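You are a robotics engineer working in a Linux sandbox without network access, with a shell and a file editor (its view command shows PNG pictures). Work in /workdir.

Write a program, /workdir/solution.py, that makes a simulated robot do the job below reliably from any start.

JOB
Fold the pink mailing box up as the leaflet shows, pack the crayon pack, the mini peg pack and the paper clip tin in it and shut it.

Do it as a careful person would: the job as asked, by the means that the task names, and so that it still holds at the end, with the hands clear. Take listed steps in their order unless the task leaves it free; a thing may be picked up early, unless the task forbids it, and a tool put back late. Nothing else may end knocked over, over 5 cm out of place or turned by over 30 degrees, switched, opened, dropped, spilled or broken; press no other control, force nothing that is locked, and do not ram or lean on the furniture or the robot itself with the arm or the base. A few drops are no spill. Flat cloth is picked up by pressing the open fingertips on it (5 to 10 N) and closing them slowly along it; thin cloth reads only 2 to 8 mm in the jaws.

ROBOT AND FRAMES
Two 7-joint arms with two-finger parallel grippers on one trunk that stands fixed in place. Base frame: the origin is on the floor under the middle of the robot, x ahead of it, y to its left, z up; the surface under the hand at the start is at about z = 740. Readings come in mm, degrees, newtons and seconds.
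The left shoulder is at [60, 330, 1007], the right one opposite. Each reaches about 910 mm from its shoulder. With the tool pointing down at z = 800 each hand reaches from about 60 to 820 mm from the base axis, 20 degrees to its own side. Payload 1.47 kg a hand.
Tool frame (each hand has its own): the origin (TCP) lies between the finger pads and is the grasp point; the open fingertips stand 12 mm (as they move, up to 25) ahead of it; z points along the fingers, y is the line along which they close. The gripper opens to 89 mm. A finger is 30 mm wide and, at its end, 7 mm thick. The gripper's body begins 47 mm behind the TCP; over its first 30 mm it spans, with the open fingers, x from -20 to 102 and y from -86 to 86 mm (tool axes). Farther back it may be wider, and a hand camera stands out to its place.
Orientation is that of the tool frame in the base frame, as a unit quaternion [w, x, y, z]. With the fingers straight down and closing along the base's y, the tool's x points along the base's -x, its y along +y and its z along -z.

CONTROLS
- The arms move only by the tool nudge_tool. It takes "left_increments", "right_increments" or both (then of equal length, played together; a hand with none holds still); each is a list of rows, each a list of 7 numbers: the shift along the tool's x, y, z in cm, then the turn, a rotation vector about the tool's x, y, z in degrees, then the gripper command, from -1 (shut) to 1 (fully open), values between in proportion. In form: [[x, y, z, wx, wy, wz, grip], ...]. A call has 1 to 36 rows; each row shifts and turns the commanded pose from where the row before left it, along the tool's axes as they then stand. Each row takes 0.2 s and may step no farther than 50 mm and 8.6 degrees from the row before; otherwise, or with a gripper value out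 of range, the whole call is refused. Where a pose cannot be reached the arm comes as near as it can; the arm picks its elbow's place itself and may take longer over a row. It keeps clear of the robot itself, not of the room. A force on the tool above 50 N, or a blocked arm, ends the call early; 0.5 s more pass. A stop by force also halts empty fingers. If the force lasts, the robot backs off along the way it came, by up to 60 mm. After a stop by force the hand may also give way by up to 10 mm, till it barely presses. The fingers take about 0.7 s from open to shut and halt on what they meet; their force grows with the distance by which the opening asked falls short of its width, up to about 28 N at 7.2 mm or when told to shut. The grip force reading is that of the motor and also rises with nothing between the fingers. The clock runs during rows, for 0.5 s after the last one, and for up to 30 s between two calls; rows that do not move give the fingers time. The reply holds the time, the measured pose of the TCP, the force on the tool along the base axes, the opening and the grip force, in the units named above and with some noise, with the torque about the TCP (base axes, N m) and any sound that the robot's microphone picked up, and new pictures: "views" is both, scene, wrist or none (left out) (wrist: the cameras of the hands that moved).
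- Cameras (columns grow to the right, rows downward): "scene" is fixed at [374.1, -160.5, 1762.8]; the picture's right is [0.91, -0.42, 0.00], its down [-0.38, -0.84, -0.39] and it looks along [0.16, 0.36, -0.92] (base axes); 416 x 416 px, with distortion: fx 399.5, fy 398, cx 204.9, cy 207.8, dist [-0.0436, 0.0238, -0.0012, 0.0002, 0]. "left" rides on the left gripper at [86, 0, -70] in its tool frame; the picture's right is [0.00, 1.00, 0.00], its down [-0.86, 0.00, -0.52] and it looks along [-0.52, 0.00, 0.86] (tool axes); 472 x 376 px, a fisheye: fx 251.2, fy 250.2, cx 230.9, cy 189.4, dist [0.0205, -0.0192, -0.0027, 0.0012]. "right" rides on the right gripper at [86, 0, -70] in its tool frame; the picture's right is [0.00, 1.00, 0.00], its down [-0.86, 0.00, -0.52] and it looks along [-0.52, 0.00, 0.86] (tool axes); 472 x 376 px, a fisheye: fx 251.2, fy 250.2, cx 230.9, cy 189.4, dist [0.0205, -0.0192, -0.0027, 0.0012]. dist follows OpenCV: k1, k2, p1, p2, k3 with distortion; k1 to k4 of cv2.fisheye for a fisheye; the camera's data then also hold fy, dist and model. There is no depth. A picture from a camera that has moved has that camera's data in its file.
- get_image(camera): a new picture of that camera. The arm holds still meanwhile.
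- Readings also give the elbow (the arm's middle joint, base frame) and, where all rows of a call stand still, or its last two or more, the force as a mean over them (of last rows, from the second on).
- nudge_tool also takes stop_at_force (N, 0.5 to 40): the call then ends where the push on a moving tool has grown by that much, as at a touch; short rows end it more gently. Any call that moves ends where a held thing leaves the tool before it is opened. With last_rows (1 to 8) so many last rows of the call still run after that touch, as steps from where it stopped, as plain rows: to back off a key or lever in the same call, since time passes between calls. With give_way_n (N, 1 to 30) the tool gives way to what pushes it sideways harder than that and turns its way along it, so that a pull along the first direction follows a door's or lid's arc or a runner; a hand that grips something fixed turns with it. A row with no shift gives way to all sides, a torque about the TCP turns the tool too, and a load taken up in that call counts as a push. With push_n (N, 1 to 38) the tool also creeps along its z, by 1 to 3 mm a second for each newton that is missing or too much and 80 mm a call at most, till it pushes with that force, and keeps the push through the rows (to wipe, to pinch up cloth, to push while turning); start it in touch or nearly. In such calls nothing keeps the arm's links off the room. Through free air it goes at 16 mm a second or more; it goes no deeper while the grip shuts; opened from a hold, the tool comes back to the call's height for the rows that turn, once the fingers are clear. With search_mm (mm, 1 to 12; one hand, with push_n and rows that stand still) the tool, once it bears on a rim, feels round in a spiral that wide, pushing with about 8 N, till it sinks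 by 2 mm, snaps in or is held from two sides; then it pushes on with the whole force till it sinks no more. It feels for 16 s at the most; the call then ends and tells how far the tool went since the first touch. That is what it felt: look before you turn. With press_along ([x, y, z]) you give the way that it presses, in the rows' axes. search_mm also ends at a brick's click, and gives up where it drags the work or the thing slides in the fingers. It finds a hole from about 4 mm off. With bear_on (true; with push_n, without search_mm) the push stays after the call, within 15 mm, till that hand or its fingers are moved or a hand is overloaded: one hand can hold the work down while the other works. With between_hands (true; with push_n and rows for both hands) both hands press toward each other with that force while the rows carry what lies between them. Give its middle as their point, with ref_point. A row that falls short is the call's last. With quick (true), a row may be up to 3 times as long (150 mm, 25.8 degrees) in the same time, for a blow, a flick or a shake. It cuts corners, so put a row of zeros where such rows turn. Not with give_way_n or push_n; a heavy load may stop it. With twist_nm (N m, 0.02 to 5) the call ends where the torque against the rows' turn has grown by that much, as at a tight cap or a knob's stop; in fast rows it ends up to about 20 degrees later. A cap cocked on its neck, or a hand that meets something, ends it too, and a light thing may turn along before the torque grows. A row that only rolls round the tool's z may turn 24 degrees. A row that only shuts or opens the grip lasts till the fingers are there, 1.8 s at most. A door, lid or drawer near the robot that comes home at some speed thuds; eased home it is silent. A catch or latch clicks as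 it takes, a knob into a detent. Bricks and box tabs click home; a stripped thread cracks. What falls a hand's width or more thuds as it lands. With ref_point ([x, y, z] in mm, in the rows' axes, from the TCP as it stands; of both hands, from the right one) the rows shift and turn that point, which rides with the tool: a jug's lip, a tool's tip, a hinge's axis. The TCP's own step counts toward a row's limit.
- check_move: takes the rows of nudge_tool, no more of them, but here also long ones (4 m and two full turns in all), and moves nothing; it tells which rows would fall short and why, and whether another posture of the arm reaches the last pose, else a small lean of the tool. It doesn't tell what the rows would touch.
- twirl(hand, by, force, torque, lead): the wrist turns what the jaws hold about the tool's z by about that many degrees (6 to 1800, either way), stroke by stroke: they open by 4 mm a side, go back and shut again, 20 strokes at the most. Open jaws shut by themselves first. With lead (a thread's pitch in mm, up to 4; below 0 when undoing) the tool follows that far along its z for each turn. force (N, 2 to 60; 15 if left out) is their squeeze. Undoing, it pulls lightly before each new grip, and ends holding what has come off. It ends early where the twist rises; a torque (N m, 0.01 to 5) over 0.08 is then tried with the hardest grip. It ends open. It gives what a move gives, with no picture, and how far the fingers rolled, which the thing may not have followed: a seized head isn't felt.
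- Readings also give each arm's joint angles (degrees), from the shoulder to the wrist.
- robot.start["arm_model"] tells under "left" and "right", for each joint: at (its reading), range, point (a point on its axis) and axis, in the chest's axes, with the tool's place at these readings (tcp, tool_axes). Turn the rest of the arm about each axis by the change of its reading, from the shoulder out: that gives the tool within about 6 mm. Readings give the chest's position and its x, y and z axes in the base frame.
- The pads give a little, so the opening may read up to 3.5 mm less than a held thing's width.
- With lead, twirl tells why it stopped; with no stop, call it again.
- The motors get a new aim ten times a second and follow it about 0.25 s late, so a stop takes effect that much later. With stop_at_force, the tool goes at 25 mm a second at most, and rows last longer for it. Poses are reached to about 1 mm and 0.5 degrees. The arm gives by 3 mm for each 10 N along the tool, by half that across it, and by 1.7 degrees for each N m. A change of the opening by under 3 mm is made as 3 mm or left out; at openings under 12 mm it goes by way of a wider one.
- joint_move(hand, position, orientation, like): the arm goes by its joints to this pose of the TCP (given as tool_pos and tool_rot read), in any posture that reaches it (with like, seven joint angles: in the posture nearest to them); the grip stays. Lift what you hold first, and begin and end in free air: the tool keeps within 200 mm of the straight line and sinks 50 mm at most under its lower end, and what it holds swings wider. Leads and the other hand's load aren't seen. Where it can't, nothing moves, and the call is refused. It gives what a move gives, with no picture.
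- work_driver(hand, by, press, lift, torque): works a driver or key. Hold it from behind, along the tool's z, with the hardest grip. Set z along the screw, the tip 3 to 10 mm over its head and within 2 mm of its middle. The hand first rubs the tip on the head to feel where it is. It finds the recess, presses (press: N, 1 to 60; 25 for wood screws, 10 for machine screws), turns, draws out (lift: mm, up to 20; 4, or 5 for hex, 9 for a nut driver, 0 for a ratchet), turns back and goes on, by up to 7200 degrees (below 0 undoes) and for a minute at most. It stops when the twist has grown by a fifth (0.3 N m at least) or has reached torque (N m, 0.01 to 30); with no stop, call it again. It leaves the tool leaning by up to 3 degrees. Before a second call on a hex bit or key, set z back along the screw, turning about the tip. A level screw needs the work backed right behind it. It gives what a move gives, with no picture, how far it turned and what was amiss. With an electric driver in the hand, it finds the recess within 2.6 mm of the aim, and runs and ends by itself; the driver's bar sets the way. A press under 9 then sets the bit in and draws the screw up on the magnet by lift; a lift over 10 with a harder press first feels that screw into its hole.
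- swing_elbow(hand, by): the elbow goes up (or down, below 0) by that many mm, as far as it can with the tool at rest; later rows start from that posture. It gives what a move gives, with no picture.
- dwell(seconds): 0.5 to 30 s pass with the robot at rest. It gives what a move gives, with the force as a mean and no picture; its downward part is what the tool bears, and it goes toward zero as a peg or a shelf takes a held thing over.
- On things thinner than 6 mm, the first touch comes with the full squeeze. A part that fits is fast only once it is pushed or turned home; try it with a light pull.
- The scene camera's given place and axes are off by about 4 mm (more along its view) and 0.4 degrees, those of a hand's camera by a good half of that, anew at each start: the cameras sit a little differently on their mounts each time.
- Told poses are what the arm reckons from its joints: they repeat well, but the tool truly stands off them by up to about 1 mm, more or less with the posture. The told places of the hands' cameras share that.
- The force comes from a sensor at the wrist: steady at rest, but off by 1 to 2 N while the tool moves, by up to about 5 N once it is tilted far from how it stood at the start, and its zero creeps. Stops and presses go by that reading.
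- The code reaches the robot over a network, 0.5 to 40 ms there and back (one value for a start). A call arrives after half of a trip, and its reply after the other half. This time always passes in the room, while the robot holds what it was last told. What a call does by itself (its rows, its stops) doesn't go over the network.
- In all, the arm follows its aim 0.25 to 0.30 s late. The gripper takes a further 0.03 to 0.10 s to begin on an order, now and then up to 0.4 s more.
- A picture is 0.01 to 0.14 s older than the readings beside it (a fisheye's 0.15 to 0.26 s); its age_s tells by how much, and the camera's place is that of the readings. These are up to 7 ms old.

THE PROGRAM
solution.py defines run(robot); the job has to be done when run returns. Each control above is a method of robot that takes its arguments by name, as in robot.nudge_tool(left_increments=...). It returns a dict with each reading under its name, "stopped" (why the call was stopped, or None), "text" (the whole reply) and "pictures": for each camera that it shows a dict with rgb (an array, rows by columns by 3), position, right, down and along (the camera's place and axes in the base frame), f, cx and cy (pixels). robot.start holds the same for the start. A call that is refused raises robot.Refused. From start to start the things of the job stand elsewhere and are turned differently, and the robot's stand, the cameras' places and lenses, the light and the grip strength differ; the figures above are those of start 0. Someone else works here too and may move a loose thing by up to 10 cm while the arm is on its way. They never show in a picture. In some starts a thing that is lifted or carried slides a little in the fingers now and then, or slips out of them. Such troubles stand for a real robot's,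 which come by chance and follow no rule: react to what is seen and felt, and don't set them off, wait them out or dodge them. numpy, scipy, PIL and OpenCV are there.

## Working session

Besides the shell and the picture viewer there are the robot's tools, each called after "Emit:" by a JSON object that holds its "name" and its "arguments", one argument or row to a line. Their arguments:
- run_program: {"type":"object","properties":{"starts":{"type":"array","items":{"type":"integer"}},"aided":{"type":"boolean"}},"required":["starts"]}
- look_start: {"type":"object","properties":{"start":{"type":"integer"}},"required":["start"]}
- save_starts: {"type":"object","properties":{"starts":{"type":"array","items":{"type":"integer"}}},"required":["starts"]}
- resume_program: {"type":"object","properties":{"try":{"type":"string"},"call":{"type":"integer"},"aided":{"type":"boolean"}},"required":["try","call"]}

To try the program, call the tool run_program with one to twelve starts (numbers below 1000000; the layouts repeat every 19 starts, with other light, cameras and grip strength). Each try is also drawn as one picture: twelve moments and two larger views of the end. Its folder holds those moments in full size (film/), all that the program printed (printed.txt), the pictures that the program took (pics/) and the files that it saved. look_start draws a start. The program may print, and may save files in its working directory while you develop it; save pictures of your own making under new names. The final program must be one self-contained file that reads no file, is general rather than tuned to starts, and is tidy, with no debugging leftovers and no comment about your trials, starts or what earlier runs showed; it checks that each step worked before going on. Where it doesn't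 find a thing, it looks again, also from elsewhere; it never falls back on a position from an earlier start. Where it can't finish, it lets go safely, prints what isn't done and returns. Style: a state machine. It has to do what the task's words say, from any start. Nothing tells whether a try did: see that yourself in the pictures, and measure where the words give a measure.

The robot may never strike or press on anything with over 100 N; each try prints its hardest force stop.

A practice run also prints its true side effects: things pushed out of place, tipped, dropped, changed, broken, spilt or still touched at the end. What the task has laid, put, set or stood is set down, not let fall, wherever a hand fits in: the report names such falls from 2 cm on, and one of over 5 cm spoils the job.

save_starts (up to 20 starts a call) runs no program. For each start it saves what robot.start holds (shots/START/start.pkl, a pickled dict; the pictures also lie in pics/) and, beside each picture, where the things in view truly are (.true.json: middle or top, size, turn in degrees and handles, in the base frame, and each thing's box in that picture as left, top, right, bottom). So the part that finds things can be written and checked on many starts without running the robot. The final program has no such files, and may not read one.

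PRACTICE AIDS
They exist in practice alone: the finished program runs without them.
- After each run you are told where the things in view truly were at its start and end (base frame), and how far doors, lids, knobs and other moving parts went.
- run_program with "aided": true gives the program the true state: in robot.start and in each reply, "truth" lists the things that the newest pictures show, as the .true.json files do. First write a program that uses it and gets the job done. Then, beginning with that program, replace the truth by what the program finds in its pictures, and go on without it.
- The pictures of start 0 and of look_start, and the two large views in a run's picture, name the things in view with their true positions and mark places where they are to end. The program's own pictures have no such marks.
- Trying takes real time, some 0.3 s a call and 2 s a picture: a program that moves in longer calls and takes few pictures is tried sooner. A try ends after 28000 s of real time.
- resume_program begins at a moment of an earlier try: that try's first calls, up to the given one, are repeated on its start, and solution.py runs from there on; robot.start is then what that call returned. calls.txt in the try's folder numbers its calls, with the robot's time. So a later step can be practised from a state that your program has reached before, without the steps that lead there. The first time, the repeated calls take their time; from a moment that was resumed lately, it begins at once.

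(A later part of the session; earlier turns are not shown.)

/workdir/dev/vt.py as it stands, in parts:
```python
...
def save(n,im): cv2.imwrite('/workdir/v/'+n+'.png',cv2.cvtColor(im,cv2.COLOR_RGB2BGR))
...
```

View /workdir/v/mont_097.png

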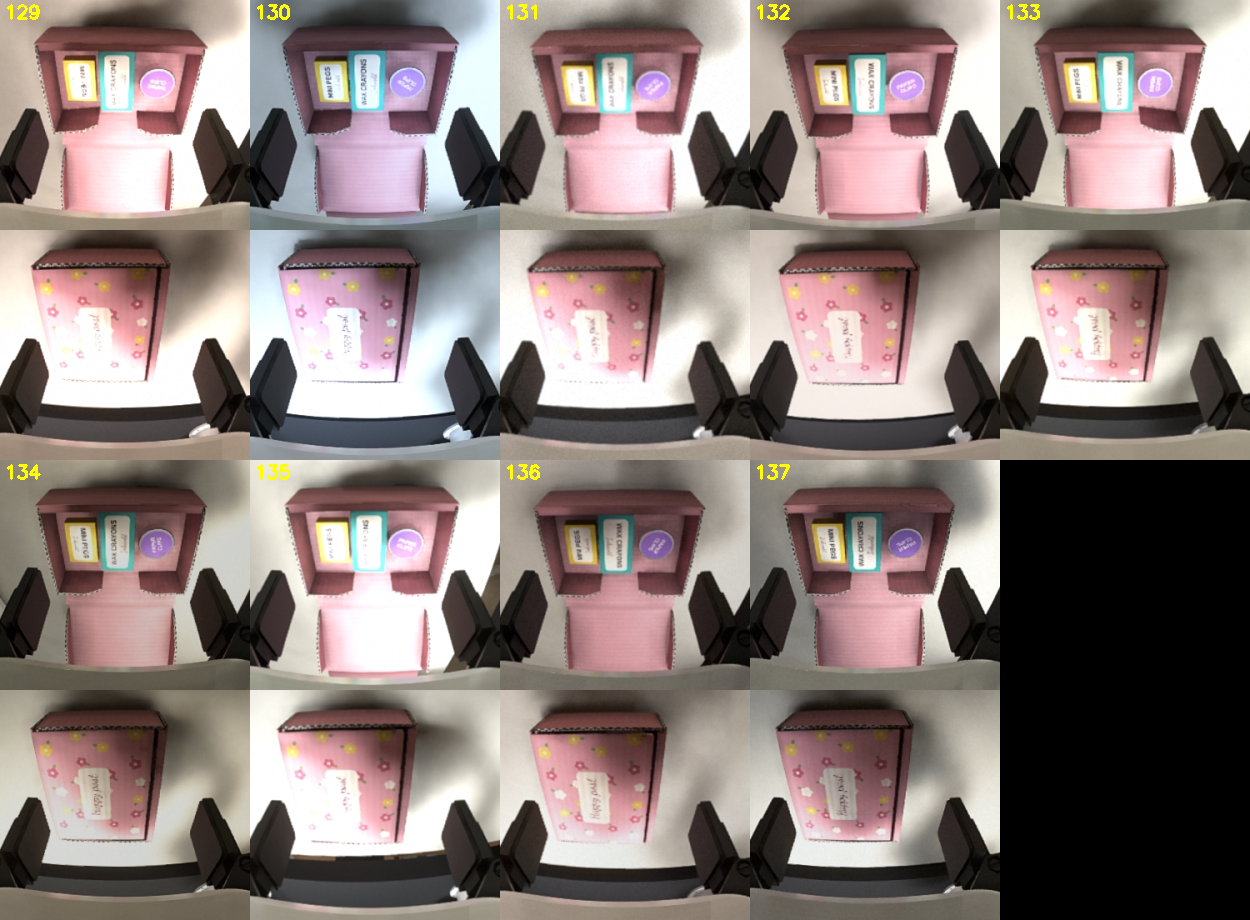

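```bash
cd /workdir && cat runs/097_start129/printed.txt; ls runs/097_start129 runs/097_start129/pics | head -100
```

```text
Could not fold the wings and the flap: the box is not where it was.
The box is folded, packed and shut.
runs/097_start129:
calls.txt
film
film.png
pics
printed.txt
solution.py

runs/097_start129/pics:
000_left.json
000_left.png
000_right.json
000_right.png
000_scene.json
000_scene.png
007_left.json
007_left.png
008_right.json
008_right.png
014_left.json
014_left.png
015_right.json
015_right.png
019_right.json
019_right.png
022_right.json
022_right.png
024_right.json
024_right.png
029_left.json
029_left.png
031_left.json
031_left.png
034_left.json
034_left.png
036_left.json
036_left.png
037_right.json
037_right.png
046_left.json
046_left.png
047_right.json
047_right.png
069_left.json
069_left.png
071_left.json
071_left.png
074_left.json
074_left.png
078_right.json
078_right.png
088_right.json
088_right.png
092_left.json
092_left.png
093_right.json
093_right.png
111_left.json
111_left.png
112_right.json
112_right.png
121_left.json
121_left.png
122_right.json
122_right.png
138_left.json
138_left.png
139_right.json
139_right.png
149_left.json
149_left.png
150_right.json
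150_right.png
158_left.json
158_left.png
159_right.json
159_right.png
168_left.json
168_left.png
169_right.json
169_right.png
179_left.json
179_left.png
180_right.json
180_right.png
187_left.json
187_left.png
188_right.json
188_right.png
195_left.json
195_left.png
196_right.json
196_right.png
206_left.json
206_left.png
207_right.json
207_right.png
213_left.json
213_left.png
214_right.json
```

```bash
cd /workdir && grep -n "not where it was" -B40 -A12 solution.py | sed -n 1,160p; sed -n 180,260p runs/097_start129/calls.txt
```

```text
1048-
1049-    def look_down(self, hand, point):
1050-        """A picture from straight above a point, where neither the box nor a thing's height misleads."""
1051-        roll = azimuth(point - SHOULDER[hand])
1052-        position, rot = point - 45 * heading(roll) + 115 * EZ, downward(roll, roll + 180, 25)
1053-        self.rest(OTHER[hand])
1054-        self.travel(hand, position + max(self.relief(10).lift(hand_corners(position, rot, 89)) + 15, 0) * EZ, rot, 89)
1055-        return self.arms.look(hand)
1056-
1057-    def search(self, thing):
1058-        """Looks down on where a thing was last, and round that; tells whether it is there."""
1059-        for offset in ((0, 0), (150, 0), (0, 150), (0, -150), (-150, 0)):
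1060-            point = np.clip(thing.frame.moved(*offset).origin, (330, -450, 0), (780, 450, TABLE))
1061-            if self.spot([self.look_down(nearer_hand(point), point)], thing, point, 170):
1062-                return True
1063-        return False
1064-
1065-    def over_bottom(self, frame):
1066-        return bool(self.box and (np.abs(self.box.local(frame.origin)[:2]) < (HALF_DEPTH, HALF_WIDTH)).all())
1067-
1068-    def middle_of_edge(self, name):
1069-        (rot, shift), panel = place_panels(self.box, self.angles)[name], PANELS[name]
1070-        return rot @ (panel.hinge + panel.reach * panel.out) + shift
1071-
1072-    def expect(self, angles):
1073-        """Notes where these creases should come to rest; the next look finds out where they did."""
1074-        self.angles.update(angles)
1075-        self.unsure.update(angles)
1076-
1077-    def measure(self, pictures, searches=(8, 4, 2), cameras=()):
1078-        """Brings the box's place and its creases up to date."""
1079-        box, angles = self.box, dict(self.angles)
1080-        if self.unsure:
1081-            steady = set(PANELS).difference(*map(family, self.unsure))
1082-            box = fit_box(pictures, box, angles, steady, searches=searches)[0]
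1083-        for name in [name for name in PANELS if name in self.unsure]:
1084-            angles[name] = crease_angle(pictures, box, angles, name, 110 if 'ear' in name or 'wing' in name else 92)
1085-        free = sorted(set(angles) - self.locked)
1086-        box, angles, share = fit_box(pictures, box, angles, PANELS, free, cameras, searches)
1087-        if share < BOX_SEEN:
1088:            raise Trouble('the box is not where it was')
1089-        self.box, self.angles, self.unsure = box, angles, set()
1090-
1091-    def locate(self, headings):
1092-        """Looks over the whole table for the box and for the things that are not yet packed."""
1093-        pictures, missing, found = [], [thing for thing in self.things if not thing.packed], False
1094-        for view in VIEWS:
1095-            pictures += self.overview(view)
1096-            box = None if found else find_box(pictures, self.angles, self.box.angle + np.array(headings))
1097-            if box:
1098-                self.box, found = box, True
1099-                self.measure(pictures, (14, 7, 3))
1100-            missing = [thing for thing in missing if not (self.spot(pictures, thing) or found and self.search(thing))]
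--
1177-        arms.move(hand, [fold.beyond(self.box, 25), fold.beyond(self.box, 6)], step=10, angle=6)
1178-
1179-    def bend(self, fold, top, seconds):
1180-        """Folds a panel to `top`, keeps it there for a while and lets it spring back gently."""
1181-        arms, hand, now = self.arms, fold.hand, self.angles.get(fold.name, 0)
1182-        self.expect({fold.name: SPRING * top})
1183-        if now < 20:
1184-            self.scoop(fold)
1185-        else:
1186-            self.travel(hand, *fold.beyond(self.box, max(now - 25, 6)))
1187-        first, back = max(now - 25, 22), max(50, 0.45 * top)
1188-        arms.move(hand, [fold.bending(self.box, angle) for angle in [first, *steps(first, top, 9)]], step=8)
1189-        arms.wait(seconds)
1190-        way = [fold.bending(self.box, angle) for angle in steps(top, back, 14)]
1191-        arms.move(hand, way + [fold.bending(self.box, back, -12)], step=14)
1192-
1193-    def bend_ear(self, end, sign, top):
1194-        """Sweeps an ear in round its upright crease with the shut fingers."""
1195-        hand = FRONT_HAND if end > 0 else BACK_HAND
1196-        rot = downward(OWN_ROLL[hand], azimuth((end, sign)), 24)
1197-        corners = np.array(list(product((-15, 15), (-6.2, 6.2), (0,)))) @ rot.T
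1198-
1199-        def pose(angle):
1200-            ray, ahead = (vec(end * cos(a), -sign * sin(a), 0) for a in (angle, angle + 90))
1201-            crease = vec(end * EAR_HINGE, sign * (HALF_WIDTH + 3), np.interp(angle, (20, 70), (13, 22)))
1202-            point = crease + np.interp(angle, (0, 90), (40, 38)) * ray - (CARD / 2 + (corners @ ahead).max()) * ahead
1203-            return self.box.pose(point, rot, SHUT_TIP)
1204-
1205-        first = self.angles.get(ear(end, sign), 0) - 25
1206-        self.expect({ear(end, sign): SPRING * top})
1207-        self.travel(hand, *pose(first), 0)
1208-        self.arms.move(hand, [pose(angle) for angle in steps(first, top, 8)], step=10)
1209-        self.arms.wait(5)
1210-        self.arms.move(hand, [pose(angle) for angle in steps(top, 60, 12)], step=12)
1211-
1212-    def close_look(self, hand, thing):
1213-        """Finds a thing near where it is thought to be; gives how far off it was."""
1214-        before = thing.frame
1215-        picture = self.look_down(hand, before.origin) if thing.fallen else self.arms.look(hand)
1216-        if not self.spot([picture], thing, before.origin, 170):
1217:            raise Trouble('the %s is not where it was' % thing.name)
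1218-        turned = 0 if thing.round else wrap(thing.frame.angle - before.angle, 180)
1219-        thing.frame = Frame(*thing.frame.origin[:2], before.angle + turned)
1220-        return length(thing.frame.origin - before.origin) + abs(turned)
1221-
1222-    def parking(self, thing, hand, blanks=()):
1223-        return plan_parking(thing, hand, self.standing(thing), [face_points(frame, {}) for frame in blanks], self.edge)
1224-
1225-    def berth(self, thing, angle=0.0):
1226-        return Frame(*self.box.world((-3, thing.berth, 0))[:2], self.box.angle + angle)
1227-
1228-    def lies_still(self, hand, thing, position, rot, width):
1229-        """Brings the hand over a thing and tells whether that is still where it was thought to be."""
180 407.6 s get_image
181 412.2 s nudge_tool
182 413.0 s nudge_tool
183 414.4 s nudge_tool
184 416.3 s nudge_tool
185 418.1 s nudge_tool
186 419.9 s nudge_tool
187 421.6 s nudge_tool
188 423.0 s nudge_tool
189 424.9 s nudge_tool
190 430.7 s nudge_tool
191 434.2 s dwell
192 437.4 s nudge_tool
193 441.5 s nudge_tool
194 441.5 s get_image
195 441.6 s get_image
196 447.2 s nudge_tool
197 452.7 s nudge_tool
198 454.2 s nudge_tool
199 455.8 s nudge_tool
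200 458.6 s nudge_tool
201 459.7 s nudge_tool
202 460.7 s nudge_tool
203 461.6 s nudge_tool
204 462.6 s nudge_tool
205 464.1 s nudge_tool
206 465.6 s nudge_tool
207 466.3 s nudge_tool
208 467.8 s nudge_tool
209 469.0 s nudge_tool
210 470.3 s nudge_tool
211 471.9 s nudge_tool
212 473.4 s nudge_tool
213 474.8 s nudge_tool
214 477.0 s nudge_tool
215 477.9 s nudge_tool
216 479.6 s nudge_tool
217 481.2 s nudge_tool
218 482.5 s nudge_tool
219 484.1 s nudge_tool
220 485.4 s nudge_tool
221 487.0 s nudge_tool
222 488.3 s nudge_tool
223 489.7 s nudge_tool
224 490.4 s nudge_tool
225 492.3 s nudge_tool
226 493.9 s nudge_tool
227 495.4 s nudge_tool
228 497.0 s nudge_tool
229 498.6 s nudge_tool
230 500.1 s nudge_tool
231 501.7 s nudge_tool
232 505.1 s nudge_tool
233 509.4 s nudge_tool
234 509.4 s get_image
235 513.6 s nudge_tool
236 513.6 s get_image
237 518.9 s nudge_tool
238 519.8 s nudge_tool
239 521.2 s nudge_tool
240 522.6 s nudge_tool
241 524.0 s nudge_tool
242 526.7 s nudge_tool
243 526.7 s get_image
244 526.8 s get_image
245 527.8 s nudge_tool
246 530.2 s nudge_tool
247 534.2 s nudge_tool
248 535.5 s joint_move
249 536.6 s nudge_tool
250 539.6 s nudge_tool
251 540.8 s joint_move
252 541.9 s nudge_tool
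253 542.0 s get_image
254 542.0 s get_image
255 551.8 s nudge_tool
256 556.0 s nudge_tool
257 556.8 s nudge_tool
258 558.1 s nudge_tool
259 559.5 s nudge_tool
260 560.9 s nudge_tool
```

```bash
cd /workdir && ls runs/097_start129/pics/*.png | xargs -n1 basename | tr '\n' ' '; echo; ls runs/097_start130/pics/*.png | xargs -n1 basename | tr '\n' ' '; grep -n "def fold_wings" -A70 solution.py
```

```text
000_left.png 000_right.png 000_scene.png 007_left.png 008_right.png 014_left.png 015_right.png 019_right.png 022_right.png 024_right.png 029_left.png 031_left.png 034_left.png 036_left.png 037_right.png 046_left.png 047_right.png 069_left.png 071_left.png 074_left.png 078_right.png 088_right.png 092_left.png 093_right.png 111_left.png 112_right.png 121_left.png 122_right.png 138_left.png 139_right.png 149_left.png 150_right.png 158_left.png 159_right.png 168_left.png 169_right.png 179_left.png 180_right.png 187_left.png 188_right.png 195_left.png 196_right.png 206_left.png 207_right.png 213_left.png 214_right.png 230_left.png 231_right.png 272_right.png 274_right.png 282_left.png 283_right.png 292_left.png 293_right.png 302_left.png 303_right.png 318_left.png 319_right.png 334_left.png 335_right.png 350_left.png 351_right.png 359_left.png 360_right.png 362_left.png 363_right.png 370_left.png 371_right.png 384_right.png 386_right.png 388_right.png 397_right.png 401_left.png 411_left.png 414_right.png 424_right.png 426_right.png 428_right.png 434_left.png 435_right.png 445_left.png 446_right.png 463_right.png 465_right.png 
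000_left.png 000_right.png 000_scene.png 007_left.png 008_right.png 014_left.png 015_right.png 019_right.png 022_right.png 024_right.png 029_left.png 031_left.png 034_left.png 036_left.png 037_right.png 046_left.png 047_right.png 069_left.png 071_left.png 074_left.png 078_right.png 088_right.png 092_left.png 093_right.png 108_left.png 109_right.png 118_left.png 119_right.png 135_left.png 136_right.png 146_left.png 147_right.png 155_left.png 156_right.png 163_left.png 164_right.png 174_left.png 175_right.png 182_left.png 183_right.png 190_left.png 191_right.png 200_left.png 201_right.png 208_left.png 209_right.png 224_left.png 225_right.png 266_right.png 268_right.png 276_left.png 277_right.png 292_left.png 293_right.png 308_left.png 309_right.png 324_left.png 325_right.png 333_left.png 334_right.png 336_left.png 337_right.png 344_left.png 345_right.png 358_right.png 360_right.png 362_right.png 371_right.png 375_left.png 384_left.png 387_right.png 397_right.png 399_right.png 401_right.png 407_left.png 408_right.png 418_left.png 419_right.png 436_right.png 439_right.png 1586:    def fold_wings(self):
1587-        """Folds the lid's wings a little past upright, so that they clear the sides, and its flap."""
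1588-        self.hold(FRONT_HAND, (-145, 0, CARD), downward(0, 0, 18))
1589-        self.inspect(BACK_HAND, -250, 110)
1590-        for sign, top in product((1, -1), (161, 168)):
1591-            if self.angles.get(wing(sign), 0) < 90:
1592-                self.bend(Fold(BACK_HAND, wing(sign), -203, 180), top, 6)
1593-                self.inspect(BACK_HAND, -250, 110)
1594-        if self.angles.get('flap', 0) < 35:
1595-            self.bend(Fold(BACK_HAND, 'flap', 0, 90), 92, 0.5)
1596-            self.inspect(BACK_HAND, -210)
1597-        for name, least in (('flap', 30), (wing(1), 87), (wing(-1), 87)):
1598-            self.need(name, least)
1599-        return 'raise_back'
1600-
1601-    def hold_front_wall(self):
1602-        self.hold(FRONT_HAND, (54, 0, RIM - 1.5), downward(90, 0, 55), 18)
1603-        self.measure([self.arms.look(hand) for hand in OTHER])
1604-
1605-    def raise_back(self):
1606-        """Lifts the lid by its flap till the back wall stands, so that its crease stays open."""
1607-        arms, hand, wall = self.arms, BACK_HAND, PANELS['back wall']
1608-        self.hold_front_wall()
1609-        self.unsure.update(ear(-1, sign) for sign in (1, -1))
1610-        self.inspect(hand, -130)
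1611-        for sign in (1, -1):
1612-            if self.angles[ear(-1, sign)] < 87:
1613-                self.bend_ear(-1, sign, 148)
1614-        self.inspect(hand, -290)
1615-
1616-        def pose(angle):
1617-            rot = downward(90, 0, np.interp(angle, (0, 88), (-30, 42)))
1618-            return self.box.pose(wall.hinge + (WALL + LID) * wall.ray(angle), rot, (0, 0, 47))
1619-
1620-        position, rot = pose(0)
1621-        edge = self.middle_of_edge('flap') - tip(32) * rot[:, 2]
1622-        self.travel(hand, edge - 15 * rot[:, 2], rot, 32)
1623-        arms.move(hand, [(edge + 6 * rot[:, 2], rot), (position, rot)], step=8)
1624-        if not 1 < arms.grip(hand, 0) < 7:
1625-            raise Trouble('the flap is not between the fingers')
1626-        self.expect({'back wall': 45})
1627-        arms.move(hand, [pose(angle) for angle in steps(0, 88, 8)], step=20)
1628-        arms.wait(2)
1629-        arms.move(hand, [pose(angle) for angle in steps(88, 50, 10)], step=20)
1630-        arms.grip(hand, 40)
1631-        arms.shift(hand, -50 * arms.aim[hand][1][:, 2])
1632-        self.look_round()
1633-        self.need('back wall', 30)
1634-        return 'pack'
1635-
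1636-    def pack(self):
1637-        """Sets the things side by side in the box; the widest grip, on the crayon pack, comes first."""
1638-        thing = next((thing for thing in self.things if not thing.packed), None)
1639-        if thing is None:
1640-            return 'lower_lid'
1641-        if thing.fallen:
1642-            self.unsure.add('back wall')
1643-            self.look_round()
1644-            self.close_look(nearer_hand(thing.frame.origin), thing)
1645-        spots = self.box.local(thing.frame.world(thing.top))[:, :2]
1646-        if (spots > FLOOR_LOW).all() and (spots < FLOOR_HIGH).all() and thing.raised < THING_HEIGHT + 2:
1647-            thing.packed = True
1648-        elif thing.wedged:
1649-            self.put_aside(thing)
1650-        else:
1651-            grasp = self.pick_up(thing)
1652-            if grasp:
1653-                berth = self.berth(thing, (90 if thing.round else thing.rolls[0]) - grasp.roll)
1654-                self.carry(grasp, berth, RIM + SLIDE)
1655-                self.set_down(grasp, berth, CARD)
1656-        return 'pack'
```

```bash
cd /workdir && grep get_image runs/097_start129/calls.txt | awk '{printf "%s(%s) ", $1, $2}'; echo; wc -l runs/097_start129/calls.txt; ls runs/097_start129/pics/*.png | wc -l; grep -c get_image runs/097_start129/calls.txt; sed -n '/^def run/,$p' solution.py; grep -n "def inspect" -A28 solution.py; grep -n "def recover" -A40 solution.py
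```

```text
5(13.2) 6(13.2) 11(18.1) 12(18.1) 15(36.1) 17(40.9) 19(45.7) 22(60.3) 24(65.1) 26(69.9) 28(74.4) 29(74.5) 36(86.7) 37(86.8) 53(126.6) 55(131.4) 57(136.2) 60(147.7) 69(164.4) 72(175.9) 73(176.0) 88(209.8) 89(209.8) 97(232.0) 98(232.0) 112(262.9) 113(262.9) 122(278.4) 123(278.4) 129(297.0) 130(297.0) 138(321.6) 139(321.6) 148(338.7) 149(338.8) 155(358.0) 156(358.0) 162(378.0) 163(378.0) 172(393.9) 173(393.9) 179(407.6) 180(407.6) 194(441.5) 195(441.6) 234(509.4) 236(513.6) 243(526.7) 244(526.8) 253(542.0) 254(542.0) 262(564.2) 263(564.3) 277(595.5) 278(595.5) 292(627.1) 293(627.1) 307(654.4) 308(654.4) 316(669.0) 317(669.0) 319(672.7) 320(672.7) 326(690.9) 327(691.0) 339(722.0) 341(726.2) 343(732.1) 352(753.2) 355(760.1) 365(785.3) 368(793.6) 377(814.4) 379(818.8) 381(823.0) 387(831.6) 388(831.6) 397(854.2) 398(854.2) 415(889.2) 417(893.4) 
418 runs/097_start129/calls.txt
84
81
def run(robot):
    job, state, failures = Job(robot), 'survey', Counter()
    for _ in range(MOST_STATES):
        job.task = state if state in TASKS else job.task
        try:
            state = getattr(job, state)()
        except (Trouble, robot.Refused) as trouble:
            print('Could not %s: %s.' % (TASKS[job.task], trouble))
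            state, stage = 'recover', (job.task, sum(thing.packed for thing in job.things))
            failures[stage] += 1
            if failures[stage] == TRIES:
                break
        if state is None:
            return
    with suppress(Trouble, robot.Refused):
        job.let_go()
    print('Not done: %s.' % ', '.join(list(TASKS.values())[list(TASKS).index(job.task):]))
1105:    def inspect(self, hand, x, z=150, searches=(8, 4, 2)):
1106-        """Looks at the box from one of its ends."""
1107-        self.travel(hand, *self.box.pose((x, 0, z), downward(OWN_ROLL[hand])), 89)
1108-        self.measure([self.arms.look(each) for each in OTHER], searches)
1109-
1110-    def circle(self, hand):
1111-        """Pictures of the blank by one hand, from three sides."""
1112-        self.rest(OTHER[hand])
1113-        way, pictures = (self.box.world(BLANK_MIDDLE / 2) - SHOULDER[hand]) * (1, 1, 0), []
1114-        spot = SHOULDER[hand] + way * min(1, 590 / length(way))
1115-        for swerve, height in ((-110, 130), (0, 240), (110, 130)):
1116-            self.travel(hand, vec(*spot[:2], TABLE + height), downward(azimuth(way) + swerve), 89)
1117-            pictures.append(self.arms.look(hand))
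1118-        return pictures
1119-
1120-    def look_round(self):
1121-        """With both hands free, looks at the folded box from its front and from one side."""
1122-        self.rest(BACK_HAND)
1123-        pictures = []
1124-        for point, roll in (((60, 0, 170), 0), ((20, 70, 170), 90)):
1125-            self.travel(FRONT_HAND, *self.box.pose(point, downward(roll)), 89)
1126-            pictures.append(self.arms.look(FRONT_HAND))
1127-        self.measure(pictures, (12, 6, 3))
1128-        return pictures
1129-
1130-    def need(self, name, least):
1131-        if self.angles[name] < least:
1132-            self.unsure.add(name)
1133-            raise Trouble('the %s stands at %.0f degrees' % (name, self.angles[name]))
1746:    def recover(self):
1747-        """Frees the hands, looks where everything is now, and goes back to the step that failed."""
1748-        self.let_go()
1749-        if self.task in SPRUNG:
1750-            self.angles.update(SPRUNG[self.task])
1751-            self.unsure = set(SPRUNG[self.task]) - {'wall top', 'inner wall'}
1752-        doubtful = set(self.unsure)
1753-        if self.task == 'survey':
1754-            self.box = None
1755-        else:
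1756-            self.locate(range(-180, 180, 3) if self.task in ('fold_first_side', 'drag_blank') else range(-45, 46, 3))
1757-        self.unsure = doubtful
1758-        return self.task
1759-
1760-
1761-def run(robot):
1762-    job, state, failures = Job(robot), 'survey', Counter()
1763-    for _ in range(MOST_STATES):
1764-        job.task = state if state in TASKS else job.task
1765-        try:
1766-            state = getattr(job, state)()
1767-        except (Trouble, robot.Refused) as trouble:
1768-            print('Could not %s: %s.' % (TASKS[job.task], trouble))
1769-            state, stage = 'recover', (job.task, sum(thing.packed for thing in job.things))
1770-            failures[stage] += 1
1771-            if failures[stage] == TRIES:
1772-                break
1773-        if state is None:
1774-            return
1775-    with suppress(Trouble, robot.Refused):
1776-        job.let_go()
1777-    print('Not done: %s.' % ', '.join(list(TASKS.values())[list(TASKS).index(job.task):]))
```

```bash
cd /workdir && python3 - <<'E'
from PIL import Image, ImageDraw
rows=[('097_start129',['274_right','282_left','283_right']),('097_start129',['292_left','293_right','302_left']),('097_start130',['268_right','276_left','277_right'])]
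W,H=472,376
m=Image.new('RGB',(W*3,H*3))
for r,(run,ps) in enumerate(rows):
    for c,p in enumerate(ps):
        im=Image.open(f'runs/{run}/pics/{p}.png').convert('RGB'); ImageDraw.Draw(im).text((5,5),run+' '+p,fill=(255,255,0)); m.paste(im,(c*W,r*H))
m.save('v/t129.png')
E
```

```text
(no output)
```

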